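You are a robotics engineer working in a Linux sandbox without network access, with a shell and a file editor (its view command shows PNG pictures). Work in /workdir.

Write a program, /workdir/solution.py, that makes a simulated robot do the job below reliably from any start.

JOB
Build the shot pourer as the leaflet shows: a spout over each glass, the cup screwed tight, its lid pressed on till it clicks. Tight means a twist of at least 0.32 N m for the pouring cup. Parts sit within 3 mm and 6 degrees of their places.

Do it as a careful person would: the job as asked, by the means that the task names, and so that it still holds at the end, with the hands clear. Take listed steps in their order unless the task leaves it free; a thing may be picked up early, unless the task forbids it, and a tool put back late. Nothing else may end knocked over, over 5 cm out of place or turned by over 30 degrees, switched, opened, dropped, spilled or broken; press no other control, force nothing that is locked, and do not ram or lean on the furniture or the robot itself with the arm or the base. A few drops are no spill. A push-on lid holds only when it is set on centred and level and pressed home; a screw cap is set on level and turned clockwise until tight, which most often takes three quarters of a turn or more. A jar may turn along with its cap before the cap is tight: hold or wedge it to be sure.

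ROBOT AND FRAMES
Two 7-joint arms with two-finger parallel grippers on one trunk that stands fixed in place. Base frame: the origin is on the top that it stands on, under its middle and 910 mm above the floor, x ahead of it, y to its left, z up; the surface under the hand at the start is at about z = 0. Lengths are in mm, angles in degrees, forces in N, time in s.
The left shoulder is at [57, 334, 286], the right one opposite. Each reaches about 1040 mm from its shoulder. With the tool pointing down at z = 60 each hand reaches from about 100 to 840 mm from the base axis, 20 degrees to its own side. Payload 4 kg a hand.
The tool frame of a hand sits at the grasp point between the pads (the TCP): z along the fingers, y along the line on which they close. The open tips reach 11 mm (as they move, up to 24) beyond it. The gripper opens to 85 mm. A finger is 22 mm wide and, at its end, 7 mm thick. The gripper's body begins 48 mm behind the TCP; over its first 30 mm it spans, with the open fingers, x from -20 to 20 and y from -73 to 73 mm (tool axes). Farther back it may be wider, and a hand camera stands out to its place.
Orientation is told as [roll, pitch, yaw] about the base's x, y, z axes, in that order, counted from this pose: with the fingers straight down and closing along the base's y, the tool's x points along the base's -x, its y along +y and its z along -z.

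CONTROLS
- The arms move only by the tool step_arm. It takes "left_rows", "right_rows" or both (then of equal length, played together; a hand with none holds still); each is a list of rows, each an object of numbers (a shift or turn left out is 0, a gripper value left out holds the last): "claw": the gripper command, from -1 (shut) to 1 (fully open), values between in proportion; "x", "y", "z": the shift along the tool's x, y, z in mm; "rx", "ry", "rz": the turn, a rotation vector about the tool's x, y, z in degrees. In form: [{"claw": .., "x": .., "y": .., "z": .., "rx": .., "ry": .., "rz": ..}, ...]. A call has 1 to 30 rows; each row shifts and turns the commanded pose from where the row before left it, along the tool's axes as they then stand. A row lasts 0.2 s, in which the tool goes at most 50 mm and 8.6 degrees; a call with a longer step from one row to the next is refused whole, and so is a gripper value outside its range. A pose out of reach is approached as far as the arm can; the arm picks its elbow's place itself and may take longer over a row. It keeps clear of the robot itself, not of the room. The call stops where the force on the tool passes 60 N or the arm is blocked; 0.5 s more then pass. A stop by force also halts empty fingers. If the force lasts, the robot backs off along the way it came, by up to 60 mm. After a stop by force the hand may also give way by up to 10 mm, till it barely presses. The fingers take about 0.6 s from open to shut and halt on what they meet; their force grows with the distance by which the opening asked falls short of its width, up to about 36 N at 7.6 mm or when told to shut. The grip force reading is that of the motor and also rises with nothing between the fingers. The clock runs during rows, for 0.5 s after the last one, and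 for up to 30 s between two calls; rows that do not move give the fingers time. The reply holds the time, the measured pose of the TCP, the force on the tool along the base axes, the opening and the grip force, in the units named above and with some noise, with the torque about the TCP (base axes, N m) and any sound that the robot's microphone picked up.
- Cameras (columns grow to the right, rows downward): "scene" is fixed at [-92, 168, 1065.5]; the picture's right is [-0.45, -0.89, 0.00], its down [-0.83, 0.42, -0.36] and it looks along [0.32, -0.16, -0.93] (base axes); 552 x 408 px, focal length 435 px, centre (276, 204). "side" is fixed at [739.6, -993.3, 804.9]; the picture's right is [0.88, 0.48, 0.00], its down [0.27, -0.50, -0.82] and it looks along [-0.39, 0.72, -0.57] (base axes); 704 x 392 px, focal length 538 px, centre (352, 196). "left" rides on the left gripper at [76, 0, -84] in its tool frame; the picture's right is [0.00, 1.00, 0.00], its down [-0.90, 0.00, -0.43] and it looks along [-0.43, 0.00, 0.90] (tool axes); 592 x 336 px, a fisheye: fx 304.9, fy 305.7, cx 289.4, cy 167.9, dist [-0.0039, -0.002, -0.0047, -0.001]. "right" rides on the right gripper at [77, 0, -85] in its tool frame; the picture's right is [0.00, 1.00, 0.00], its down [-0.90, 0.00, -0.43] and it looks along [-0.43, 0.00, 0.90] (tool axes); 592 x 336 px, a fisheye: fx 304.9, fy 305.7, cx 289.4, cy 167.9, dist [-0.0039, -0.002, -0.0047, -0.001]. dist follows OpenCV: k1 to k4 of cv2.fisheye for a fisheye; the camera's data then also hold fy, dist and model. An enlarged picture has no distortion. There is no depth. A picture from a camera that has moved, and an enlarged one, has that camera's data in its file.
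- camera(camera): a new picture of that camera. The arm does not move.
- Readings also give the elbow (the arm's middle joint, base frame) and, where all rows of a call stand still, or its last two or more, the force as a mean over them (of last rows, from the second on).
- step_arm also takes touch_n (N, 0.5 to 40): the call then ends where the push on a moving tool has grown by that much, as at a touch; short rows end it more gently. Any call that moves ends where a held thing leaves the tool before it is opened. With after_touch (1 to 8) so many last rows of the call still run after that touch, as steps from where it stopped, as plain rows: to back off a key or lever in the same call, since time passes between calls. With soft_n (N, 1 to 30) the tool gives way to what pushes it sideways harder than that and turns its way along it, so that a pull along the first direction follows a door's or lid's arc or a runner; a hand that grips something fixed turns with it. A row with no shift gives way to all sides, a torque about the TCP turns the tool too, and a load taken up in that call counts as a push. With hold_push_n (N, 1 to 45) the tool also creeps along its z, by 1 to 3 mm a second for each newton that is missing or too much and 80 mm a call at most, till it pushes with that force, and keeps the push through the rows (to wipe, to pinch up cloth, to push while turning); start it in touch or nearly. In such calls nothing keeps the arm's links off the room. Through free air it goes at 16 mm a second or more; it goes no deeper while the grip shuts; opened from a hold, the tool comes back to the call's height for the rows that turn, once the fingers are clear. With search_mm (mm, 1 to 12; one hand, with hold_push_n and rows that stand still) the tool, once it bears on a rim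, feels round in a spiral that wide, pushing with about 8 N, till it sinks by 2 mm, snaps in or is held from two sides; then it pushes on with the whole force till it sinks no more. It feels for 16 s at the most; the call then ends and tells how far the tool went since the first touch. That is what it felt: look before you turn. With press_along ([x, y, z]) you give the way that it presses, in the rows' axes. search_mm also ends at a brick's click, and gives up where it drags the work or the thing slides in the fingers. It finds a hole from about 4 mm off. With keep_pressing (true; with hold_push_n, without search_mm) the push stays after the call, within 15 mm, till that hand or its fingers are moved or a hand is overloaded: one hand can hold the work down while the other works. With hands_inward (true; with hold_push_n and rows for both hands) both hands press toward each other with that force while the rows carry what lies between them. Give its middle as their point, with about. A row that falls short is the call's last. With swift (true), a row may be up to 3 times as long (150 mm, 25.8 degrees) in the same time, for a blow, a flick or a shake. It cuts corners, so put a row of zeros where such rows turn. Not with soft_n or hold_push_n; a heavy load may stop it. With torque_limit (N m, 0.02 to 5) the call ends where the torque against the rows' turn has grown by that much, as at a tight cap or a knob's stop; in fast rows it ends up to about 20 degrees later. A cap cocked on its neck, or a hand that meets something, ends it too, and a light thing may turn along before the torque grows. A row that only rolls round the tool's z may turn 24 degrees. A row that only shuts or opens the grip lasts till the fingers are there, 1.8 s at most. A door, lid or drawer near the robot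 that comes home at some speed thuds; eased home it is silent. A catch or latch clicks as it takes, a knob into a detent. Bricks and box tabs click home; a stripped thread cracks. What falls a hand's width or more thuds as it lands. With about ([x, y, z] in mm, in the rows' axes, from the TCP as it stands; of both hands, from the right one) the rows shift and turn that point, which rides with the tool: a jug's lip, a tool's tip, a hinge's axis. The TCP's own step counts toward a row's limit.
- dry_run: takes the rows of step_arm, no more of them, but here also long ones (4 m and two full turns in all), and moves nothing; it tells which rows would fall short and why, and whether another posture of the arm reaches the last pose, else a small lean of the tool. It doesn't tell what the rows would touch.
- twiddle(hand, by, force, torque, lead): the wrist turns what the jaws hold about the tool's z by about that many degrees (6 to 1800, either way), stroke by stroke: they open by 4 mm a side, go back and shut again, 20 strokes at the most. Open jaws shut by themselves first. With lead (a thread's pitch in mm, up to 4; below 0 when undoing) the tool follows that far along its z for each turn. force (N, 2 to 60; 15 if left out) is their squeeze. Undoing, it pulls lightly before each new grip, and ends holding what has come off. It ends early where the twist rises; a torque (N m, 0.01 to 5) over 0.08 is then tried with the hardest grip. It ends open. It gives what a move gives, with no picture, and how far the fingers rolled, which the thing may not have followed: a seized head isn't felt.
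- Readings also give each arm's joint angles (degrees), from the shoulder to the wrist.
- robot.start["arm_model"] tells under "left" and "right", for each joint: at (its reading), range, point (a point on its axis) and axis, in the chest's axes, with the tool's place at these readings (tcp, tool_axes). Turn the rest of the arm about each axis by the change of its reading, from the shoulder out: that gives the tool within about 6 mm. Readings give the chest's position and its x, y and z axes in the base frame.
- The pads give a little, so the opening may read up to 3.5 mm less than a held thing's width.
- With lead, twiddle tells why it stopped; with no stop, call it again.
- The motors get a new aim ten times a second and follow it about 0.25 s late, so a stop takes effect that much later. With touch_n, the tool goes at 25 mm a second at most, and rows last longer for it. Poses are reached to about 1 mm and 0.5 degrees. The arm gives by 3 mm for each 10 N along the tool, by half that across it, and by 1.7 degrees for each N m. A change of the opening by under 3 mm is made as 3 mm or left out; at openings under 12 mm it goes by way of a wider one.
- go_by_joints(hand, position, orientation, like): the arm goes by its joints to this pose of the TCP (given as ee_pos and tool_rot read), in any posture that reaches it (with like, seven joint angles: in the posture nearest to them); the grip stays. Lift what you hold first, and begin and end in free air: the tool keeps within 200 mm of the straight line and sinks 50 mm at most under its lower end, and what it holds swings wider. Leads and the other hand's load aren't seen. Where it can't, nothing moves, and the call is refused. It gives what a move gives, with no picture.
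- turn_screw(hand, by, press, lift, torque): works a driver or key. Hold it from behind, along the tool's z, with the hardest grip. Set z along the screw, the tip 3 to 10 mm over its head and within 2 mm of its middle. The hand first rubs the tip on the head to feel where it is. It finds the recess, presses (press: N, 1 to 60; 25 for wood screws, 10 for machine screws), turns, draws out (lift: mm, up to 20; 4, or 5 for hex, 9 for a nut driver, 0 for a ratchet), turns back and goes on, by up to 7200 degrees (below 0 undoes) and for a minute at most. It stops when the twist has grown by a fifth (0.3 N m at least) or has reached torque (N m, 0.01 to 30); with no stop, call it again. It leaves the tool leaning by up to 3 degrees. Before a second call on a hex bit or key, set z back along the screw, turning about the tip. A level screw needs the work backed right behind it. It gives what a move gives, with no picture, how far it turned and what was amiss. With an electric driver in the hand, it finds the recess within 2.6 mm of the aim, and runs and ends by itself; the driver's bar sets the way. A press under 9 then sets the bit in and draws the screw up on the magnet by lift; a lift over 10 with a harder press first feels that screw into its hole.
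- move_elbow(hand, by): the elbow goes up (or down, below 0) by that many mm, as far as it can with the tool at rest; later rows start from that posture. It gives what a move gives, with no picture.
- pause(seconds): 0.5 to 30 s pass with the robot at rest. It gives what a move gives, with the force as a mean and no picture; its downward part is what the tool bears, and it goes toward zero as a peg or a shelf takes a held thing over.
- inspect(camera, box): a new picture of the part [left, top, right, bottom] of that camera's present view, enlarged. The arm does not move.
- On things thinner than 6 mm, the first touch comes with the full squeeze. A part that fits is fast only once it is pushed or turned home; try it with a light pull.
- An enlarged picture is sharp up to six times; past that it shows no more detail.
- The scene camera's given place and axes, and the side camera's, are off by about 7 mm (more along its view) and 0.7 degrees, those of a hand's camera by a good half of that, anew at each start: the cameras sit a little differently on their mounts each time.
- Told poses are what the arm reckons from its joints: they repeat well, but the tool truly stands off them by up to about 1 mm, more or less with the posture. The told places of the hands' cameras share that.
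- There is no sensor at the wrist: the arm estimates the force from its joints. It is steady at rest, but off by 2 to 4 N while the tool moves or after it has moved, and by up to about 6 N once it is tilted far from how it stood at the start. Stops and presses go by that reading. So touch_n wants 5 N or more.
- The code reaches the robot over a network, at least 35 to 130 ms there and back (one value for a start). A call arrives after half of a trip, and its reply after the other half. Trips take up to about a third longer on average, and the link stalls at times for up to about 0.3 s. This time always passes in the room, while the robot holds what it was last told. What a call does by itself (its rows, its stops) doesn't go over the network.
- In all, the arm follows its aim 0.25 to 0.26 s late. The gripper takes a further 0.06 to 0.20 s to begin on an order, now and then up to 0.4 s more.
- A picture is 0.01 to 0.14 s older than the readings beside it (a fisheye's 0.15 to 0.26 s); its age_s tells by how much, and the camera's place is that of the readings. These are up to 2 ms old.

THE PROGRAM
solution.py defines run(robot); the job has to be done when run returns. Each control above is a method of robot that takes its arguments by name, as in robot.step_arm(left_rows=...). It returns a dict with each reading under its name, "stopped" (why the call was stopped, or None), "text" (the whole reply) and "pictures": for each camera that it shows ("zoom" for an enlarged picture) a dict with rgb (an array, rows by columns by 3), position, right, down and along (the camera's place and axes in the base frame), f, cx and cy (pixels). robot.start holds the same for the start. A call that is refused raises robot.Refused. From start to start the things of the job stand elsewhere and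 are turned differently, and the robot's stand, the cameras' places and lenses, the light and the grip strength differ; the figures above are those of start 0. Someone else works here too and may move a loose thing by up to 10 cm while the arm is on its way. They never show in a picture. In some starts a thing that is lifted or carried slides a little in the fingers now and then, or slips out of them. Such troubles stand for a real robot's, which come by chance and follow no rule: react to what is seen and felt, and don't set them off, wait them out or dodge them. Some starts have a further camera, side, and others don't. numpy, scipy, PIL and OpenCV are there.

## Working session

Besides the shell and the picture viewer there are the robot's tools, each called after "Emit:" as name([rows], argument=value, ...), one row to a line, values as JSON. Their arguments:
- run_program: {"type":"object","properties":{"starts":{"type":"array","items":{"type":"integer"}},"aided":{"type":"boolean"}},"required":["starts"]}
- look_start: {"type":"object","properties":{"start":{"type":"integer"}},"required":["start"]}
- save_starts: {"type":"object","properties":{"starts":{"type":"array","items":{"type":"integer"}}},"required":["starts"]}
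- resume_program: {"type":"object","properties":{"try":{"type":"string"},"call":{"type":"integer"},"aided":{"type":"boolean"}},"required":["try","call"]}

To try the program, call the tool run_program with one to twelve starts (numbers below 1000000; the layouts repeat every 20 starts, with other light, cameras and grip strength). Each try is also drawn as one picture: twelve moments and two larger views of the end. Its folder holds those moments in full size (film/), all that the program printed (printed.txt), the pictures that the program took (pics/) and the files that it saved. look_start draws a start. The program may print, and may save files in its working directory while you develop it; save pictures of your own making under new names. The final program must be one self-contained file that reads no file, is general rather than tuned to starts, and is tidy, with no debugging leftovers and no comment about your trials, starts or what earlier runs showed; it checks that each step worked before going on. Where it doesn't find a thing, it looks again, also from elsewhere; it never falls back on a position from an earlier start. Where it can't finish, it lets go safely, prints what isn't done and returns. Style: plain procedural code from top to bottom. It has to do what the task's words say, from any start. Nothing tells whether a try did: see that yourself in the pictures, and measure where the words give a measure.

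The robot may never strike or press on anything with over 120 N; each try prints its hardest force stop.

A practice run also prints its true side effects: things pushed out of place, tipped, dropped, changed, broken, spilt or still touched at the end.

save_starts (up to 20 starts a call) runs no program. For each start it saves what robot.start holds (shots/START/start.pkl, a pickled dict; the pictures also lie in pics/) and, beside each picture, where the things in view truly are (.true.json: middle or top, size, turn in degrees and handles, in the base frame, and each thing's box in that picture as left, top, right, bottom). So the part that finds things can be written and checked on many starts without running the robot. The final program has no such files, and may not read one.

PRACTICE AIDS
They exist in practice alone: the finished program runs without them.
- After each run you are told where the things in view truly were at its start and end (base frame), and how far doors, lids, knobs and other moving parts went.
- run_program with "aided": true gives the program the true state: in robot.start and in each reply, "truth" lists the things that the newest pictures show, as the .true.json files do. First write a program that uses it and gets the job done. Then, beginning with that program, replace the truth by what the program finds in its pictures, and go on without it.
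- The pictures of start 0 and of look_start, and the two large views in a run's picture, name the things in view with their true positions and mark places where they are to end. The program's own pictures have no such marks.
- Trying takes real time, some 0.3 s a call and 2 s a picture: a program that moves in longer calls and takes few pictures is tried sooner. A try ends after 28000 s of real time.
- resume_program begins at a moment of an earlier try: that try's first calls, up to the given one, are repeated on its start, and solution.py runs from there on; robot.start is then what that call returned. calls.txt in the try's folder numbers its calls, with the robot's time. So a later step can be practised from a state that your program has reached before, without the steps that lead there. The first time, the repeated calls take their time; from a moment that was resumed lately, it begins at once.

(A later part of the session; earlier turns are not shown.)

```bash
cd /workdir && cat src/00*.py src/05_debug.py src/10_geom.py src/20_mesh.py
```

```text
import pickle,time
import numpy as np
np.set_printoptions(suppress=True,linewidth=250)
KIND={'marble base':'base','walnut column':'column','brass hub':'hub','shot glass':'glass','copper spout':'spout','pouring cup':'cup'}
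DBG={'n':0,'truth':[],'cell':None}
def trace(*a):
    c=DBG['cell']
    open('trace.txt','a').write(f"{c['reading']['clock'] if c else 0:.0f} p{DBG['n']} "+' '.join(str(x) for x in a).replace('np.float64','')+'\n')
def keep(cell,hand,picture,pose,reply):
    DBG['cell']=cell;DBG['n']+=1;DBG['truth']=reply.get('truth',[])
    pickle.dump(dict(pic=picture,hand=hand,tool=pose,truth=DBG['truth'],cell={k:v for k,v in cell.items() if k!='robot'}),open(f"p{DBG['n']}.pkl",'wb'))
def error(cell,part):
    if 'kind' not in part:return ''
    p=SHAPES[part['kind']]['skin'][:,:3];m=carry(part['pose'],(p.min(0)+p.max(0))/2)
    c=[t for t in DBG['truth'] if KIND.get(t['name'])==part['kind']]
    if not c:return f"{m.round()} t{lean(part['pose']):.0f}"
    t=min(c,key=lambda t:length(m-t['centre']))
    return f"e{(m-t['centre']).round(1)} t{lean(part['pose']):.0f}/{t['tilt']}"
def state(cell,hand,goal,name):
    r=cell['reading'];trace('  '+name,(tool(cell,hand)[:3,3]-goal[:3,3]).round(1),r[hand+'_contact_force'],r[hand+'_ft_torque'],r[hand+'_opening'],(r['stopped'] or '').split(': ',1)[-1].replace('the force on the tool changed by as much as was asked','TOUCH').split(';')[0],{k:v for k,v in r.items() if not k.startswith(('left','right','chest','stopped')) and k not in('truth','pictures','text','stopped','clock')} or '')
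    open('texts.txt','a').write(f"== {name} {r['clock']}\n"+r['text']+'\n')
import functools

import cv2
import numpy as np
from scipy.optimize import least_squares
from scipy.spatial.transform import Rotation


# ---------------------------------------------------------------- frames (4 x 4, mm, degrees)

def shift(x=0.0, y=0.0, z=0.0):
    frame = np.eye(4)
    frame[:3, 3] = x, y, z
    return frame


def turn(x=0.0, y=0.0, z=0.0):
    """The frame that is turned by this rotation vector."""
    frame = np.eye(4)
    frame[:3, :3] = cv2.Rodrigues(np.radians([x, y, z]))[0]
    return frame


def nudge(six):
    return shift(*six[:3]) @ turn(*six[3:])


def inverse(frame):
    return np.linalg.inv(frame)


def carry(frame, points):
    return np.asarray(points, float) @ frame[:3, :3].T + frame[:3, 3]


def turn_of(frame):
    return Rotation.from_matrix(frame[:3, :3]).as_rotvec(degrees=True)


def heading(vector):
    return np.degrees(np.arctan2(vector[1], vector[0]))


def lean(frame):
    """The angle between a frame's z and the vertical."""
    return np.degrees(np.arccos(np.clip(frame[2, 2], -1, 1)))


def wrap(angle, period=360):
    return (angle + period / 2) % period - period / 2


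def length(vector):
    return np.linalg.norm(vector, axis=-1)


def unit(vector):
    return vector / (length(vector)[..., None] + 1e-12)


def gap(one, other):
    """How far two frames are apart, in mm and in degrees."""
    between = inverse(one) @ other
    return length(between[:3, 3]), length(turn_of(between))


# ---------------------------------------------------------------- shapes

PLAIN, GOLD, COPPER = 0, 1, 2


def body(grid, tint=PLAIN, skip=(), rounded=(), spacing=2.5, clear=False):
    """A body whose surface runs through a row of closed loops of points.

    Its edges are points, each with its direction, the normals of its two faces, whether it is sharp, and the
    tint by which the body stands out. Loops named in skip give no edge; rounded ones show only as an outline.
    Its skin is points all over it, with their normals and tint. A clear body hides nothing."""
    sides = grid.shape[1] - 1
    faces = np.stack([grid[:-1, :-1], grid[:-1, 1:], grid[1:, 1:], grid[1:, :-1]], axis=2)
    normals = unit(np.cross(faces[:, :, 2] - faces[:, :, 0], faces[:, :, 3] - faces[:, :, 1]))
    edges, skin = [], []
    for i, loop in enumerate(grid):
        lines = []
        if np.ptp(loop, axis=0).any() and i not in skip:
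            lines += [(*line, i not in rounded)
                      for line in zip(loop, loop[1:], normals[max(i - 1, 0)], normals[min(i, len(faces) - 1)])]
        if i < len(faces) and length((grid[i + 1] - loop)[1:].mean(axis=0)) > 1.6:
            lines += [(*line, sides <= 6) for line in zip(loop, grid[i + 1], np.roll(normals[i], 1, axis=0), normals[i])]
        for start, end, one, other, sharp in lines:
            count = max(round(length(end - start) / spacing), length(end - start) > 0.6)
            edges += [[*(start + (k + 0.5) / count * (end - start)), *unit(end - start), *one, *other, sharp, tint]
                      for k in range(int(count))]
    for lower, upper, facing in zip(grid, grid[1:], normals):
        for loop in np.linspace(lower, upper, int(length(upper - lower).max() / spacing) + 2):
            run = np.r_[0, np.cumsum(length(np.diff(loop, axis=0)) + 1e-9)]
            places = np.interp(np.linspace(0, run[-1], int(run[-1] / spacing) + 1, endpoint=False), run, range(sides + 1))
            skin.append(np.column_stack([*(np.interp(places, range(sides + 1), column) for column in loop.T),
                                         facing[places.astype(int)], np.full(len(places), tint)]))
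    return {"edges": np.array(edges), "faces": faces.reshape(-1, 4, 3)[:0 if clear else None], "skin": np.vstack(skin)}


def polygon(sides):
    """The closed loop whose flats lie at a radius of 1, one of them facing x."""
    angles = (np.arange(sides + 1) - 0.5) * 2 * np.pi / sides
    return np.column_stack([np.cos(angles), np.sin(angles), 0 * angles]) / np.cos(np.pi / sides)


def lathe(profile, sides=36, frame=np.eye(4), **options):
    """A round body or a prism from its (radius, height) profile, which runs outward, up and inward again."""
    return body(carry(frame, [radius * polygon(sides) + (0, 0, height) for radius, height in profile]), **options)


def joined(*bodies):
    return {key: np.concatenate([body[key] for body in bodies]) for key in bodies[0]}


def moved(frame, shape):
    """A shape that stands in this frame."""
    edges, skin = shape["edges"].copy(), shape["skin"].copy()
    for table, columns in ((edges, 12), (skin, 6)):
        table[:, :columns] = (table[:, :columns].reshape(-1, 3) @ frame[:3, :3].T).reshape(-1, columns)
        table[:, :3] += frame[:3, 3]
    return {"edges": edges, "faces": carry(frame, shape["faces"]), "skin": skin}


def block(frame, size, **options):
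    """A box that stands on the frame's origin."""
    stretch = np.diag([size[0] / 2, size[1] / 2, 1, 1])
    return lathe([(0, 0), (1, 0), (1, size[2]), (0, size[2])], 4, frame @ stretch, **options)


def copper_block(half, height, rounding):
    """A square block with rounded edges."""
    quarter = np.radians([0, 30, 60, 90])
    loops = []
    for level, angle in [(rounding, -angle) for angle in quarter[::-1]] + [(height - rounding, angle) for angle in quarter]:
        corner = half - rounding + rounding * max(np.cos(angle), 0.01) * np.column_stack([np.cos(quarter), np.sin(quarter)])
        corner = np.column_stack([corner, np.full(4, level + rounding * np.sin(angle))])
        loops.append(np.vstack([carry(turn(z=90 * k), corner) for k in range(5)])[:17])
    return body(np.array([loops[0] * (0, 0, 1), *loops, loops[-1] * (0, 0, 1)]), COPPER, rounded=range(10), spacing=1.7)


def copper_tube(start, bend, bend_radius, end, radius):
    """A tube that runs along x from a start (x, z), then round a bend's centre (x, z) and down to the height end."""
    frames = [shift(start[0], 0, start[1]) @ turn(y=90)]
    frames += [shift(bend[0], 0, bend[1]) @ turn(y=angle) @ shift(-bend_radius) for angle in (90, 112.5, 135, 157.5, 180)]
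    frames += [shift(bend[0] + bend_radius, 0, end) @ turn(y=180)]
    return body(np.array([carry(frame, radius * polygon(16)) for frame in frames]), COPPER, (0,), range(6), spacing=2)


SIX = [turn(z=60 * k) for k in range(6)]
RINGS = [side @ shift(98.1, 0, 18.7) for side in SIX]
PEGS = [side @ shift(44.4, 0, 19.5) for side in SIX]
SHAPES = {
    "base": joined(
        lathe([(125, 0), (125, 18.7), (0, 18.7)], 96, skip=(0,), spacing=5.5),
        lathe([(19.1, 18.7), (19.1, 40), (13.15, 40), (13.15, 18.7)], 6, tint=GOLD, skip=(0, 3)),
        *(lathe([(21.26, 0), (21.26, 5.1), (17.54, 5.1), (17.54, 0)], 36, ring, tint=GOLD, skip=(0, 3)) for ring in RINGS)),
    "column": lathe([(0, 0), (11.5, 0), (13, 1.5), (13, 73.5), (11.5, 75), (0, 75)], 6, tint=COPPER, skip=(1, 4)),
    "hub": joined(
        lathe([(19.1, 0), (19.1, 15.8)], 6, tint=GOLD, skip=(1,)),
        lathe([(0, 15.8), (60, 15.8), (60, 19.5), (0, 19.5)], 72, tint=GOLD, skip=(1,)),
        lathe([(13, 19.5), (13, 41.8), (5, 41.8), (5, 48.5), (4, 51), (0, 51)], skip=(0, 2, 3)),
        *(block(peg, (9, 9, 12.8), skip=(1,), spacing=2) for peg in PEGS)),
    "glass": joined(
        lathe([(21.6, 49.3), (21.85, 54.4), (19.8, 54.4), (19.25, 49.3), (21.6, 49.3)], 48, tint=GOLD, skip=(4,)),
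        lathe([(0, 0), (16.85, 0), (21.3, 50)], 48, skip=(2,), clear=True),
        lathe([(15.3, 0), (15.3, 1.5)], 48, skip=(1,), clear=True)),
    "spout": joined(copper_block(9, 20.4, 1.4), copper_tube((9, 15.6), (46.9, 6.85), 7.1, 0.3, 3.35)),
    "cup": joined(
        lathe([(0, 0), (54, 0), (54, 3.8), (28.1, 3.8), (28.1, 15.2), (0, 15.2)], 72, tint=GOLD, skip=(1, 3)),
        lathe([(28, 15.2), (28, 96), (25, 96), (25, 15.2)], 48, skip=(0, 3), spacing=3, clear=True)),
    "lid": joined(
        lathe([(0, 0), (22.9, 0), (24.4, 1.5), (24.4, 8)], 48, tint=COPPER, skip=(2, 3)),
        lathe([(0, 8), (28.8, 8), (28.8, 12.3), (0, 12.3)], 48, tint=COPPER, skip=(1,)),
        lathe([(0, 21.5), (10.85, 21.5), (10.85, 32.5), (8.85, 34.5), (0, 34.5)], tint=GOLD, skip=(1, 3))),
}
OPEN_PADS = joined(*(block(shift(0, side * (42.55 + inset + thickness / 2), -26.4), (21.7, thickness, 32), skip=(2,), spacing=1.5)
                     for side in (1, -1) for inset, thickness in ((0, 1.5), (1.5, 5.15))))
PADS_MIDDLE = (0, 0, -12)
BOARD = (554, 901, 9)
LEAFLET = block(shift(76, 0, 7) @ turn(y=-60) @ shift(150, 0, -3), (300, 420, 3), skip=(1,), spacing=6)
DESK = joined(block(shift(z=-9), BOARD, skip=(1,), spacing=12), LEAFLET)


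def tip(opening):
    """How far the fingertips reach beyond the TCP."""
    return np.sqrt(57.15 ** 2 - (opening / 2 - 5.5) ** 2) - 33.15


def finger_faces(opening):
    """The faces, in the tool's frame, by which the gripper blocks its own camera's view."""
    pad = shift(0, opening / 2 + 3.25, tip(opening) - 1) @ turn(y=180)
    boxes = [(pad, (22, 6.5, 37)), (pad @ shift(0, 3, 19) @ turn(x=-8), (26, 15, 60)),
             (pad @ shift(0, 30, 42), (30, 44, 40)), (shift(0, 36, -62) @ turn(y=180), (44, 74, 40))]
    faces = np.concatenate([block(*box, spacing=99)["faces"] for box in boxes])
    return np.concatenate([faces, carry(turn(z=180), faces)])

cat: 'src/00*.py': No such file or directory
```

```bash
cd /workdir && cat src/30_fit.py src/35_find.py
```

```text
# ---------------------------------------------------------------- fitting shapes to pictures

def told_frame(picture):
    frame = shift(*picture["position"])
    axes = np.column_stack([picture[key] for key in ("right", "down", "along")])
    frame[:3, :3] = Rotation.from_matrix(axes).as_matrix()
    return frame


def prepare(picture, frame, fingers):
    """A view: a picture's slopes and tints, with its camera's true frame and the fingers that stand in it."""
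    rgb = picture["rgb"].astype(np.float32)
    smooth = cv2.GaussianBlur(np.sqrt(rgb + 4), (0, 0), 1.0)
    stressed = 2.5 * smooth - 1.5 * smooth.mean(axis=2, keepdims=True)
    dx, dy = (cv2.Sobel(stressed, cv2.CV_32F, *order, scale=1 / 8) for order in ((1, 0), (0, 1)))
    red, green, blue = np.log(cv2.GaussianBlur(rgb, (0, 0), 1.0) + 22).transpose(2, 0, 1)
    hue = red - green - 0.7 * (green - blue) + 0.035
    tints = np.clip(np.dstack([0 * hue, np.minimum(-hue, green - blue - 0.14), hue]) / 0.18, -0.2, 1.5)
    return {"frame": frame, "f": picture["f"], "centre": np.array([picture["cx"], picture["cy"]]) - 0.5,
            "size": np.array(hue.shape[::-1]), "fingers": fingers, "dx": dx, "dy": dy, "tints": tints,
            "grain": max(0.02, float(np.percentile(length(dx[::4, ::4]), 35)))}


def project(view, points):
    seen = carry(inverse(view["frame"]), points)
    return view["f"] * seen[..., :2] / np.maximum(seen[..., 2:], 1) + view["centre"]


def sample(image, pixels):
    pixels = pixels.astype(np.float32)
    return cv2.remap(image, pixels[..., 0], pixels[..., 1], cv2.INTER_LINEAR, borderMode=cv2.BORDER_REPLICATE)


def hidden(eye, points, faces):
    """Which points have one of these four-cornered faces between them and the eye."""
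    corners = (faces - eye).astype(np.float32)
    normals = np.cross(corners[:, 2] - corners[:, 0], corners[:, 3] - corners[:, 1])
    depths = np.sum(normals * corners[:, 0], axis=1)
    corners, normals, depths = corners[depths < 0], normals[depths < 0], depths[depths < 0]
    rays = (points - eye).astype(np.float32)
    covered = (rays - 1.2 * unit(rays)) @ normals.T < depths
    for k in range(4):
        covered &= rays @ np.cross(corners[:, k], corners[:, (k + 1) % 4]).T <= 0
    return covered.any(axis=1)


def visible_edges(view, shape, pose, screens=()):
    """The edge samples of a shape that a view shows; screens are faces that stand in the way.

    Each has a point, a direction, the way out across it, a weight and, on the shape's outline, a tint."""
    eye = carry(inverse(pose), view["frame"][:3, 3])
    edges = shape["edges"]
    facing = np.array([np.sum(edges[:, k:k + 3] * (eye - edges[:, :3]), axis=1) > 0 for k in (6, 9)])
    pixels = project(view, carry(pose, edges[:, :3]))
    inside = np.all((pixels > 5) & (pixels < view["size"] - 6), axis=1)
    edges = edges[inside & facing.any(axis=0) & ((edges[:, 12] > 0) | ~facing.all(axis=0))]
    edges = edges[::len(edges) // 500 + 1]
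    faces = np.concatenate([shape["faces"], *(carry(inverse(pose), s) for s in (view["fingers"], *screens))])
    edges = edges[~hidden(eye, edges[:, :3], faces)]
    across = np.cross(edges[:, 3:6], unit(edges[:, :3] - eye))
    out = unit(across) * np.sign(np.sum(across * (edges[:, 6:9] + edges[:, 9:12]), axis=1, keepdims=True) + 1e-9)
    tints = edges[:, 13] * ~hidden(eye, 3 * (edges[:, :3] + 1.5 * out) - 2 * eye, shape["faces"])
    return np.column_stack([edges[:, :6], out, length(across) * np.where(tints > 0, 1, 0.7), tints])


def find_edges(view, edges, pose, reach):
    """For each sample: its pixel, its normal, the offset to the best edge nearby, that edge's strength."""
    points = carry(pose, edges[:, :3])
    pixels = project(view, points)
    along, out = (project(view, points + 0.1 * edges[:, k:k + 3] @ pose[:3, :3].T) - pixels for k in (3, 6))
    along = unit(along)
    normals = unit(out - along * np.sum(out * along, axis=1, keepdims=True))
    steps = np.arange(-np.ceil(2 * reach) - 2, np.ceil(2 * reach) + 3)
    spots = pixels[:, None] + steps[:, None] * normals[:, None]
    dx, dy, tints = (sum(sample(view[key], spots + k * along[:, None]) for k in (-2, 0, 2)) / 3
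                     for key in ("dx", "dy", "tints"))
    across = length(dx * normals[:, None, :1] + dy * normals[:, None, 1:])
    lengthwise = length(dx * along[:, None, :1] + dy * along[:, None, 1:])
    before, middle, after = across[:, :-2], across[:, 1:-1], across[:, 2:]
    strength = np.maximum(middle - 1.5 * lengthwise[:, 1:-1], 0) / view["grain"]
    strength = strength ** 2 / (strength ** 2 + 9) * ((middle >= before) & (middle > after))
    rows = np.arange(len(edges))
    tint = tints[rows, :, edges[:, 10].astype(int)]
    strength *= np.where(edges[:, 10:] > 0, np.clip(0.5 + (tint[:, :-2] - tint[:, 2:]) / 0.15, 0.1, 1), 1)
    offsets = steps[1:-1] + np.clip((after - before) / (2 * (2 * middle - before - after) + 1e-9), -0.5, 0.5)
    best = np.argmax(strength * middle ** 0.3 * np.exp(-0.5 * (offsets / reach) ** 2), axis=1)
    return pixels, normals, offsets[rows, best], strength[rows, best]


def fit(shape, pose, views, spread, reach=3.0, screens=(), pivot=None):
    """Moves a shape till its edges lie on those of the views; gives its pose and the share that matches.

    spread tells how far the pose may be off along and about the axes of pivot (its own, if there is none);
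    reach is the first search width in mm."""
    pivot = pose if pivot is None else pivot
    spread, offset, total = np.array(spread, float), inverse(pivot) @ pose, np.zeros(6)
    trials = [inverse(offset) @ nudge(0.01 * axis) @ offset for axis in np.eye(6)]
    for number, width in enumerate(np.geomspace(reach, 0.35, 12)):
        if number % 4 == 0:
            shown = [(view, visible_edges(view, shape, pose, screens)) for view in views]
            shown = [(view, edges) for view, edges in shown if len(edges) > 8]
        if not shown:
            return pose, 0.0
        table = []
        for view, edges in shown:
            size = length(carry(pose, edges[:, :3].mean(axis=0)) - view["frame"][:3, 3]) / view["f"]
            pixels, normals, offsets, strengths = find_edges(view, edges, pose, max(1.2, width / size))
            moved = np.array([project(view, carry(pose @ trial, edges[:, :3])) - pixels for trial in trials])
            table.append([offsets * size, strengths, edges[:, 9], np.full(len(edges), size),
                          *np.sum(moved * normals, axis=2) * size / 0.01])
        offsets, strengths, weights, sizes, *slopes = np.hstack(table)
        slopes, step, blur = np.array(slopes), np.zeros(6), np.hypot(width, 0.7 * sizes)
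        for soft in (1.0, 0.7, 0.5, 0.5):
            trust = 2 * weights * strengths / (1 + ((offsets - step @ slopes) / (soft * blur)) ** 2) ** 2 / (0.5 + blur) ** 2
            step = np.linalg.solve(slopes * trust @ slopes.T + np.diag(spread ** -2),
                                   slopes @ (trust * offsets) - total / spread ** 2)
        total += step
        pose = pivot @ nudge(total) @ offset
    return pose, float(np.average(strengths * np.exp(-0.5 * ((offsets - step @ slopes) / blur) ** 2), weights=weights))


# ---------------------------------------------------------------- finding the parts

GRID, CORNER, CELLS = 2.5, np.array([-80, -340]), (440, 680)
GROUND = np.dstack((np.mgrid[:CELLS[0], :CELLS[1]] + CORNER[:, None, None]) * GRID)
TINTS = {"base": GOLD, "hub": GOLD, "cup": GOLD, "glass": GOLD, "column": COPPER, "spout": COPPER, "lid": COPPER}
TINTED = {kind: shape["skin"][shape["skin"][:, 6] == TINTS[kind]] for kind, shape in SHAPES.items()}
TINTED["glass"] = TINTED["glass"][length(TINTED["glass"][:, :2]) > 19.9]  # the wall dulls the inside of the band
SYMMETRY = {"base": 60, "column": 60, "hub": 60, "spout": 360, "glass": 0, "cup": 0, "lid": 0}
TIPPED = {"column": [turn(y=90)], "glass": [turn(y=84)], "cup": [turn(y=106)], "lid": [turn(y=129)],
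          "spout": [turn(x=90), turn(x=-90), turn(x=180)], "hub": [turn(y=18)]}
COUNTS = {"column": 1, "hub": 1, "glass": 6, "spout": 6, "cup": 1, "lid": 1}
MATCH = 0.42


def points_of(part):
    return carry(part["pose"], SHAPES[part["kind"]]["skin"][:, :3])


def faces_of(parts):
    return [carry(part["pose"], SHAPES[part["kind"]]["faces"]) for part in parts]


def middle(part):
    points = carry(part["pose"], SHAPES[part["kind"]]["skin"][::9, :3])
    return (points.min(axis=0) + points.max(axis=0)) / 2


def stood(kind, attitude):
    """The pose in which a part, turned so, rests with its middle over the origin."""
    part = {"kind": kind, "pose": attitude}
    return shift(*-middle(part)[:2], -points_of(part)[:, 2].min()) @ attitude


def ways_to_rest(kind):
    upright = [turn(z=yaw) for yaw in range(0, SYMMETRY[kind] or 1, 5 if kind == "base" else 15)]
    yaws = range(0, 360, 45 if kind in ("hub", "cup", "lid") else 15)
    tipped = [turn(z=yaw) @ attitude for attitude in TIPPED.get(kind, ()) for yaw in yaws]
    return [stood(kind, attitude) for attitude in upright + tipped]


RESTS = {kind: ways_to_rest(kind) for kind in SHAPES}


def cast(view, points, level):
    """The cells of the ground grid in front of which a view sees these points."""
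    eye = view["frame"][:3, 3]
    rays = points - eye
    return np.round((eye[:2] + rays[:, :2] * (level - eye[2]) / np.minimum(rays[:, 2:], -1)) / GRID).astype(int) - CORNER


def floor_at(cell, points):
    """The height of the counter, the board or the marble base under these points."""
    on_board = np.all(abs(carry(inverse(cell["desk"]), points)[..., :2]) < np.divide(BOARD[:2], 2), axis=-1)
    on_base = sum(length(points[..., :2] - base["pose"][:2, 3]) < 123 for base in cell["built"][:1])
    return cell["desk"][2, 3] - BOARD[2] * ~on_board + 18.7 * on_base


def height_over_floor(cell, part):
    points = points_of(part)
    return np.percentile(points[:, 2] - floor_at(cell, points), 2)


def likelihood(pose):
    """Parts lie on their side less often than they stand, and seldom upside down."""
    return np.interp(lean(pose), (20, 95, 105), (1, 0.97, 0.8))


def grounded(cell, part, view):
    """A part, slid along its line of sight till it rests on what is under it."""
    ray = part["pose"][:3, 3] - view["frame"][:3, 3]
    return dict(part, pose=shift(*-height_over_floor(cell, part) * ray / ray[2]) @ part["pose"])


def hints(cell, view, kinds, explained=()):
    """Rough poses of parts of one tint, from those patches of it in a view that no known points explain."""
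    desk = cell["desk"]
    level = desk[2, 3] + 15
    pixels = project(view, np.dstack([GROUND, np.full(CELLS, level)]))
    tinted = sample(cv2.GaussianBlur(view["tints"][..., TINTS[kinds[0]]], (0, 0), 0.8), pixels).clip(max=1)
    marked = tinted > np.clip(cv2.blur(tinted, (7, 7)) + 0.08, 0.12, 0.6)
    marked &= (abs(GROUND[..., 1] - desk[1, 3]) < BOARD[1] / 2 + 110) & (abs(GROUND[..., 0] - 350) < 370)
    known = np.zeros(CELLS, np.uint8)
    for points in explained:
        known[tuple(np.clip(cast(view, points, level), 0, np.subtract(CELLS, 1)).T)] = 1
    free = np.all((pixels > 0) & (pixels < view["size"] - 1), axis=2) & (cv2.dilate(known, np.ones((4, 4))) == 0)
    tinted *= free
    tiles, counts = np.unique(np.argwhere(marked & free) // 24, axis=0, return_counts=True)
    found = []
    for tile in tiles[counts > 8]:
        for kind in kinds:
            answers = []
            for rest in RESTS[kind]:
                pose = shift(*(tile * 24 + 12 + CORNER) * GRID, desk[2, 3]) @ rest
                cells = cast(view, carry(pose, TINTED[kind][:, :3]), level)
                low, high = cells.min(axis=0) - 2, cells.max(axis=0) + 3
                if min(low) < 20 or max(high + 20 - CELLS) > 0:
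                    continue
                inside = np.zeros(high - low, np.float32)
                inside[tuple((cells - low).T)] = 0.2
                inside[tuple((cells - low)[TINTED[kind][:, 3:6] @ pose[2, :3] > 0.5].T)] = 1
                around = (cv2.dilate(inside, np.ones((5, 5))) > 0).astype(np.float32) - (inside > 0)
                answer = cv2.matchTemplate(tinted[low[0] - 20:high[0] + 20, low[1] - 20:high[1] + 20],
                                           inside / inside.sum() - around / around.sum(), cv2.TM_CCORR)
                best = np.array(np.unravel_index(answer.argmax(), answer.shape)) - 20
                if abs(best).max() < 20 and answer.max() > (0.12 if kind in ("glass", "base") else 0.2):
                    answers.append({"kind": kind, "pose": shift(*best * GRID, 0) @ pose,
                                    "score": answer.max() * inside.sum() ** 0.25 * likelihood(pose)})
            found += [grounded(cell, hint, view) for hint in sorted(answers, key=lambda hint: -hint["score"])[:5]]
    return found


def share_shown(view, part, screens=()):
    """The share of a part that lies within a view, with nothing in front of it."""
    points = points_of(part)[::23]
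    pixels = project(view, points)
    inside = np.all((pixels > 0) & (pixels < view["size"]), axis=1)
    return np.mean(inside & ~hidden(view["frame"][:3, 3], points, np.concatenate([view["fingers"], *screens])))


def tint_match(view, part):
    """How well a part's tinted skin covers a patch of its tint in a view, and is covered by it: 0 to 1."""
    skin = TINTED[part["kind"]]
    points = carry(part["pose"], skin[:, :3])
    pixels = project(view, points).round().astype(int)
    inside = np.all((pixels >= 0) & (pixels < view["size"]), axis=1)
    lit = inside & (skin[:, 3:6] @ part["pose"][2, :3] > 0.5)
    if not lit.any():
        return 0.0
    blank = np.ones(view["size"][::-1], np.uint8)
    blank[pixels[inside, 1], pixels[inside, 0]] = 0
    away = cv2.distanceTransform(blank, cv2.DIST_L2, 3) * length(points[0] - view["frame"][:3, 3]) / view["f"]
    tints = view["tints"][..., TINTS[part["kind"]]]
    own = tints[pixels[lit, 1], pixels[lit, 0]]
    ground, tint = np.median(tints[(away > 3) & (away < 12)]), np.percentile(own, 75)
    limit = ground + max(0.35 * (tint - ground), 0.1)
    return np.mean(own > limit) * np.sum((tints > limit) & (away < 2)) / (1 + np.sum((tints > limit) & (away < 12)))


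def variants(part):
    """Poses that look much like the part's own from above."""
    pose = part["pose"]
    if part["kind"] == "spout":
        about = [turn(x=angle) for angle in (90, 180, 270)] + [turn(y=angle) for angle in (-10, 10)]
        return [pose @ shift(24, 0, 11) @ spin @ shift(-24, 0, -11) for spin in about]
    if part["kind"] in ("hub", "column"):
        level = shift(*carry(pose, (0, 0, 18))) @ turn(z=heading(pose[:3, 0])) @ shift(z=-18)
        return [pose @ turn(z=angle) for angle in (-20, -10, 10, 20, 30)] + ([level] if 5 < lean(pose) < 30 else [])
    if part["kind"] == "glass" and lean(pose) > 45:
        rim = shift(*carry(pose, (0, 0, 52)))
        return [rim @ turn(z=angle) @ inverse(rim) @ pose @ shift(z=slide) for angle in (-7, 7, 173, 187) for slide in (-5, 0, 5)]
    return []


def measured(part, views, others, count):
    """A loose part, fitted anew to so many of the views that show it best."""
    screens = faces_of([other for other in others if length(middle(other) - middle(part)) < 150])
    shares = [share_shown(view, part, screens) for view in views]
    ranks = np.argsort([length(view["frame"][:3, 3] - middle(part)) / (share + 0.01) for view, share in zip(views, shares)])
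    views = [views[k] for k in ranks[:count] if shares[k] > 0.6]
    shape, near = SHAPES[part["kind"]], 3 if count > 1 else 1.5
    pose, score = fit(shape, part["pose"], views, (near, near, near, 2 * near, 2 * near, 6), 4.0, screens)
    for first in (part["pose"], pose):
        if lean(first) < 7:
            level = shift(*first[:3, 3]) @ turn(z=heading(first[:3, 0]))
            level, level_score = fit(shape, level, views, (3, 3, near / 2, 0.01, 0.01, 6), 4.0, screens)
            if level_score > score - (0.04 if lean(pose) > 0.5 else 0):
                pose, score = level, level_score
    part = {"kind": part["kind"], "pose": pose}
    tint = max((tint_match(view, part) for view in views), default=0)
    return dict(part, score=np.sqrt(score * tint) * likelihood(pose),dbg=(round(score,2),round(float(tint),2)))


def best_of(rivals, views, others, count):
    """The best fit among these rough parts and, while that gets better, among its variants."""
    best = {"score": -1}
    for _ in range(4):
        better = max((measured(rival, views, others, count) for rival in rivals), key=lambda part: part["score"], default=best)
        if better["score"] < best["score"] + 0.01:
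            break
        best = better
        rivals = [best] + [dict(best, pose=pose) for pose in variants(best)]
    return best


def alike(one, other):
    return length(middle(one) - middle(other)) < 5 and gap(one["pose"], other["pose"])[1] < 10


def overlap(one, other):
    """Whether two parts, seen from above, claim the same ground."""
    cells = [set(map(tuple, (points_of(part)[:, :2] // 4).tolist())) for part in (one, other)]
    return len(cells[0] & cells[1]) > 0.2 * min(map(len, cells))


def recognise(cell, views, kept):
    """The parts that these views show besides the seated and the kept ones, the large kinds first."""
    known, found = cell["built"] + kept, []
    for kinds in (("hub", "cup"), ("lid", "column", "spout"), ("glass",)):
        explained = [carry(cell["desk"], LEAFLET["skin"][:, :3])] + [
            carry(part["pose"], TINTED[part["kind"]][:, :3]) if part["kind"] in ("base", "glass") else points_of(part)
            for part in known + found]
        rough = sorted((hint for view in views for hint in hints(cell, view, kinds, explained)),
                       key=lambda hint: -hint["score"])
        while rough:
            near = [length(middle(hint) - middle(rough[0])) < 25 for hint in rough]
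            rivals = []
            for hint in (hint for hint, close in zip(rough, near) if close):
                sure = [part for part in known + found if part["kind"] == hint["kind"] and part["score"] > 0.6]
                same = [rival for rival in rivals if rival["kind"] == hint["kind"]]
                if len(sure) < COUNTS[hint["kind"]] and len(same) < 4 and not any(alike(hint, rival) for rival in same):
                    rivals.append(hint)
            rough = [hint for hint, close in zip(rough, near) if not close]
            best = best_of(rivals, views, known + found, 1)
            if best["score"] > MATCH and all(best["score"] > part["score"] for part in found if overlap(best, part)):
                found = [part for part in found if not overlap(best, part)] + [best]
    return found
```

```bash
cd /workdir && cat src/40_motion.py
```

```text
# ---------------------------------------------------------------- moving the arms

DOWN = np.diag([-1.0, 1.0, -1.0, 1.0])
SIDE = {"left": 1, "right": -1}
UPPER_ARM, FOREARM, WRIST = 421.0, 314.0, 310.0
UNTWISTED = [-27, 0, 0, 90, 0, 90, 105]
CLUTTER_HEIGHT, CRUISING_HEIGHT = 250, 60


def note(cell, reply):
    if "clock" in reply:
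        cell["reading"] = reply
        cell["heard"] += str(reply.get("heard", ""))
        if reply.get("heard"):trace('HEARD',reply["heard"])
    return reply


def tool(cell, hand):
    """The measured pose of a hand."""
    reading = cell["reading"]
    pose = shift(*reading[hand + "_ee_pos"])
    pose[:3, :3] = Rotation.from_euler("xyz", reading[hand + "_tool_rot"], degrees=True).as_matrix()
    return pose @ DOWN


def hand_at(point, yaw, pitch=0.0):
    return shift(*point) @ turn(z=yaw) @ turn(y=pitch) @ DOWN


def raised(pose, by):
    return shift(z=by) @ pose


def at_height(pose, height):
    return raised(pose, height - pose[2, 3])


def arm_terms(cell, hand, pose):
    """A pose as the arm sees it: the wrist's radius and bearing, the height, the tool's tilt and its roll."""
    upright = pose @ DOWN
    axis = np.cross((0, 0, 1), upright[:3, 2])
    tilt = unit(axis) * lean(upright)
    wrist = carry(pose, (0, 0, -WRIST)) - cell["shoulder"][hand]
    roll = heading((turn(*-tilt) @ upright)[:3, 0]) - heading(wrist)
    return np.array([length(wrist[:2]), heading(wrist), pose[2, 3], *tilt[:2], (SIDE[hand] * roll + 15) % 360 - 15])


def arc(cell, hand, start, goal):
    """Poses from start to goal, round the shoulder and never through the end of the wrist's travel."""
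    first, last = arm_terms(cell, hand, start), arm_terms(cell, hand, goal)
    if gap(start, cell["aim"][hand])[1] < 1:
        rolled = 165 - cell["reading"][hand + "_joint angles"][6]
        first[5] = rolled + wrap(first[5] - rolled)
    if abs(wrap(last[5] - first[5])) < 12:
        last[5] = first[5] + wrap(last[5] - first[5])
    for count in range(1, 200):
        poses = []
        for radius, bearing, height, tilt_x, tilt_y, roll in np.linspace(first, last, count + 1):
            pose = turn(tilt_x, tilt_y) @ turn(z=bearing + SIDE[hand] * roll) @ DOWN
            wrist = cell["shoulder"][hand] + carry(turn(z=bearing), (radius, 0, 0))
            poses.append(shift(*(wrist + WRIST * pose[:3, 2])[:2], height) @ pose)
        if all(np.less(gap(one, other), (45, 8.4)).all() for one, other in zip(poses, poses[1:])):
            return poses[1:]


def line(start, goal, step=40.0):
    """Poses along the straight line from start to goal."""
    millimetres, degrees = gap(start, goal)
    count = int(max(millimetres / step, degrees / 8)) + 1
    way, spin = goal[:3, 3] - start[:3, 3], turn_of(inverse(start) @ goal)
    return [shift(*way * k / count) @ start @ turn(*spin * k / count) for k in range(1, count + 1)]


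def rows_for(start, poses):
    rows = []
    for one, other in zip([start] + poses, poses):
        step = inverse(one) @ other
        rows.append(dict(zip(("x", "y", "z", "rx", "ry", "rz"), map(float, [*step[:3, 3], *turn_of(step)]))))
    return rows


def follow(cell, hand, poses, rest=0, **options):
    """Moves a hand through these poses and stands still for some rows; tells whether it got to the last pose."""
    rows = rows_for(cell["aim"][hand], poses + poses[-1:] * rest)
    for first in range(0, len(rows), 30):
        reply = note(cell, cell["robot"].step_arm(**{hand + "_rows": rows[first:first + 30]}, **options))
        if reply["stopped"]:
            break
    reached = tool(cell, hand)
    arrived = not reply["stopped"] and np.less(gap(reached, poses[-1]), (5, 2.5)).all()
    lag = inverse(poses[-1]) @ reached
    cell["aim"][hand] = poses[-1] @ nudge(0.5 * np.r_[lag[:3, 3], turn_of(lag)]) if arrived else reached
    return arrived


def set_fingers(cell, hand, opening):
    """Opens or shuts the fingers; gives the opening that they come to."""
    rows = [{"claw": float(np.clip(opening / 42.5 - 1, -1, 1))}]
    return note(cell, cell["robot"].step_arm(**{hand + "_rows": rows}))[hand + "_opening"]


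def in_reach(cell, hand, poses):
    """Whether the arm can go through these poses from where it is."""
    picked = [poses[k] for k in np.unique(np.linspace(0, len(poses) - 1, 30).round().astype(int))]
    try:
        reply = cell["robot"].dry_run(**{hand + "_rows": rows_for(cell["aim"][hand], picked)})
    except cell["robot"].Refused:
        return False
    trace('dry',hand,poses[-1][:3,3].round(),reply["text"][:200].split("(row")[-1]) if "fall short" in reply["text"] else 0
    return "fall short" not in reply["text"]


def stretch(cell, hand, pose):
    """How far the elbow or the wrist is past its easy range at a pose, in units that reach 1 near its end."""
    wrist = carry(pose, (0, 0, -WRIST)) - cell["shoulder"][hand]
    span = length(wrist)
    spread = (UPPER_ARM ** 2 + span ** 2 - FOREARM ** 2) / (2 * UPPER_ARM * span)
    slope = np.arcsin(wrist[2] / span) + np.arccos(min(spread, 1))
    elbow = UPPER_ARM * np.r_[np.cos(slope) * unit(wrist[:2]), np.sin(slope)]
    bend = np.degrees(np.arccos(unit(wrist - elbow) @ pose[:3, 2] * 0.999))
    return max(0, (300 - span) / 45, (span - 640) / 75, (190 - length(wrist[:2])) / 30, (bend - 90) / 15)


def strain(cell, hand, pose):
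    """How awkward a pose is for an arm; endless where it can't take it."""
    stretched, tilt, roll = stretch(cell, hand, pose), lean(pose @ DOWN), arm_terms(cell, hand, pose)[5]
    if stretched > 1 or tilt > 70 or not 0 < roll < 332:
        return np.inf
    return tilt + 30 * stretched + 0.5 * max(0, 50 - roll, roll - 285) + 0.1 * max(0, -SIDE[hand] * pose[1, 3])


# ---------------------------------------------------------------- keeping clear of things

def cells_of(points):
    return tuple(np.clip(np.round(points[:, :2] / GRID).astype(int) - CORNER, 0, np.subtract(CELLS, 1)).T)


def height_maps(cell, without=None):
    """Over the ground grid: the heights that nothing may go under, and those that it should stay over."""
    things = np.zeros(CELLS, np.float32)
    clouds = [points_of(part) for part in cell["built"] + cell["loose"] if part is not without]
    for points in clouds + [carry(cell["desk"], LEAFLET["skin"][:, :3])]:
        np.maximum.at(things, cells_of(points), points[:, 2])
    things[abs(GROUND[..., 1] - cell["desk"][1, 3]) > BOARD[1] / 2 + 115] = CLUTTER_HEIGHT
    things[length(GROUND) < 53] = 55
    things[(GROUND[..., 0] < 71) & (abs(GROUND[..., 1]) < 26)] = 95
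    things[(GROUND[..., 0] < 20) & (abs(GROUND[..., 1]) < 22)] = 1000
    for shoulder in cell["shoulder"].values():
        things[length(GROUND - shoulder[:2]) < 50] = shoulder[2] + 60
    floor = floor_at(cell, np.dstack([GROUND, np.zeros(CELLS)])).astype(np.float32)
    tight = cv2.dilate(np.maximum(things, floor), np.ones((3, 3))) + 1
    roomy = cv2.dilate(things, cv2.getStructuringElement(cv2.MORPH_ELLIPSE, (13, 13)))
    return tight, np.maximum(tight, (roomy + 15) * (roomy > 0))


def box_points(x, y, z, spacing):
    """Points all over a box with these ranges, and over its mirror image across the tool's x."""
    ranges = [np.linspace(*span, int((span[1] - span[0]) / spacing) + 2) for span in (x, y, z)]
    grid = np.stack(np.meshgrid(*ranges, indexing="ij"), axis=-1)
    shell = np.ones(grid.shape[:3], bool)
    shell[1:-1, 1:-1, 1:-1] = False
    return np.vstack([grid[shell], grid[shell] * (1, -1, 1)])


@functools.lru_cache(None)
def hand_points(*openings):
    """Points all over the gripper, its cameras and the wrist, with the fingers at each of these openings."""
    wrist = lathe([(46, -330), (46, -78)], 16, spacing=16)["skin"][:, :3]
    boxes = [((-20, 20), (0, 74), (-110, -50), 10), ((45, 102), (0, 22), (-115, -76), 10),
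             ((-66, -38), (0, 28), (-125, -83), 10), ((0, 88), (0, 53), (-168, -136), 14)]
    for opening in openings:
        side, end = opening / 2, tip(opening)
        boxes += [((-11, 11), (side + 4, side + 7), (end - 19, end), 4), ((-13, 13), (side + 4, side + 15), (end - 44, end - 19), 5),
                  ((-20, 20), (side, side + 32), (-52, end - 42), 8)]
    return np.vstack([wrist] + [box_points(*box) for box in boxes])


def crowding(maps, pose, points):
    """How near these points of a tool at this pose come to things; endless where they would touch."""
    points = carry(pose, points)
    cells = cells_of(points)
    if np.any(points[:, 2] < maps[0][cells]):
        return np.inf
    return 4 * np.sqrt(np.sum(points[:, 2] < maps[1][cells]))


def routes(cell, hand, goal, maps):
    """Ways to a pose, the best first: straight up, across as low as is safe, and straight down."""
    start, held = cell["aim"][hand], cell["held"]
    points = hand_points(round(cell["reading"][hand + "_opening"]))
    if held and held["hand"] == hand:
        points = np.vstack([points, points_of(held)[::3]])
    if crowding(maps, goal, points) == np.inf:
        trace('  blocked',hand,goal[:3,3].round())
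        return []
    if length((goal - start)[:2, 3]) > 90:
        maps = [np.maximum(heights, CRUISING_HEIGHT) for heights in maps]
    ways = []
    for height in np.arange(min(start[2, 3], goal[2, 3]), 560, 25):
        up, over = (at_height(pose, max(height, pose[2, 3])) for pose in (start, goal))
        across = arc(cell, hand, up, over)
        between = [pose for one, other in zip([up] + across, across) for pose in line(one, other, 12)]
        cost = max(crowding(maps, raised(pose, -12), points) for pose in between)
        if cost < np.inf:
            awkward = max(stretch(cell, hand, pose) for pose in [up] + across)
            ways.append((cost + 0.2 * height + 200 * max(0, awkward - 1), line(start, up) + across + line(over, goal)))
        if cost == 0:
            break
    return [way for _, way in sorted(ways, key=lambda way: way[0])]


def go(cell, hand, way, rest=2, **options):
    """Follows a way to its end. After a push the arm's aim is a little off, which a second move makes good."""
    arrived = follow(cell, hand, way, rest, **options)
    if not arrived and not cell["reading"]["stopped"] and gap(cell["aim"][hand], way[-1])[0] < 25:
        trace('  again',(cell['aim'][hand]-way[-1])[:3,3].round(1))
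        arrived = follow(cell, hand, line(cell["aim"][hand], way[-1], 10), rest, **options)
    if not arrived:
        raise RuntimeError(f"the {hand} hand did not get where it was sent ({cell['reading'].get('stopped')})")


def twisted(cell, hand):
    """How far the upper arm is twisted; the elbow drifts aside as the arm moves, till a joint runs out of travel."""
    return abs(cell["reading"][hand + "_joint angles"][2])


def move_to(cell, hand, *goals):
    """Takes a hand to the first of these poses that it can reach; gives that pose's number."""
    maps = height_maps(cell)
    for number, goal in enumerate(goals):
        for way in routes(cell, hand, goal, maps)[:3] if strain(cell, hand, goal) < np.inf else ():
            if in_reach(cell, hand, way):
                go(cell, hand, way)
                if twisted(cell, hand) > 35:
                    note(cell, cell["robot"].move_elbow(hand=hand, by=300))
                    trace('  elbow',hand,cell["reading"][hand + "_joint angles"],(tool(cell,hand)-goal)[:3,3].round(1))
                return number
    raise RuntimeError(f"the {hand} hand has no way to its work")


def parking(hand):
    return hand_at((340, SIDE[hand] * 480, 400), SIDE[hand] * 90)


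def park(cell, hand):
    """Takes a hand up and aside, and untwists its arm there."""
    if gap(cell["aim"][hand], parking(hand))[0] > 70:
        move_to(cell, hand, parking(hand), shift(50, 0, -40) @ parking(hand))
    if twisted(cell, hand) > 60:
        position, orientation = (cell["reading"][hand + key] for key in ("_ee_pos", "_tool_rot"))
        note(cell, cell["robot"].go_by_joints(hand=hand, position=position, orientation=orientation, like=UNTWISTED))
        cell["aim"][hand] = tool(cell, hand)
        trace('  untwist',hand,cell["reading"][hand + "_joint angles"])


def travel(cell, hand, *goals):
    """Like move_to, with the other hand sent out of the way first."""
    park(cell, "left" if hand == "right" else "right")
    if twisted(cell, hand) > 70:
        park(cell, hand)
    return move_to(cell, hand, *goals)
```

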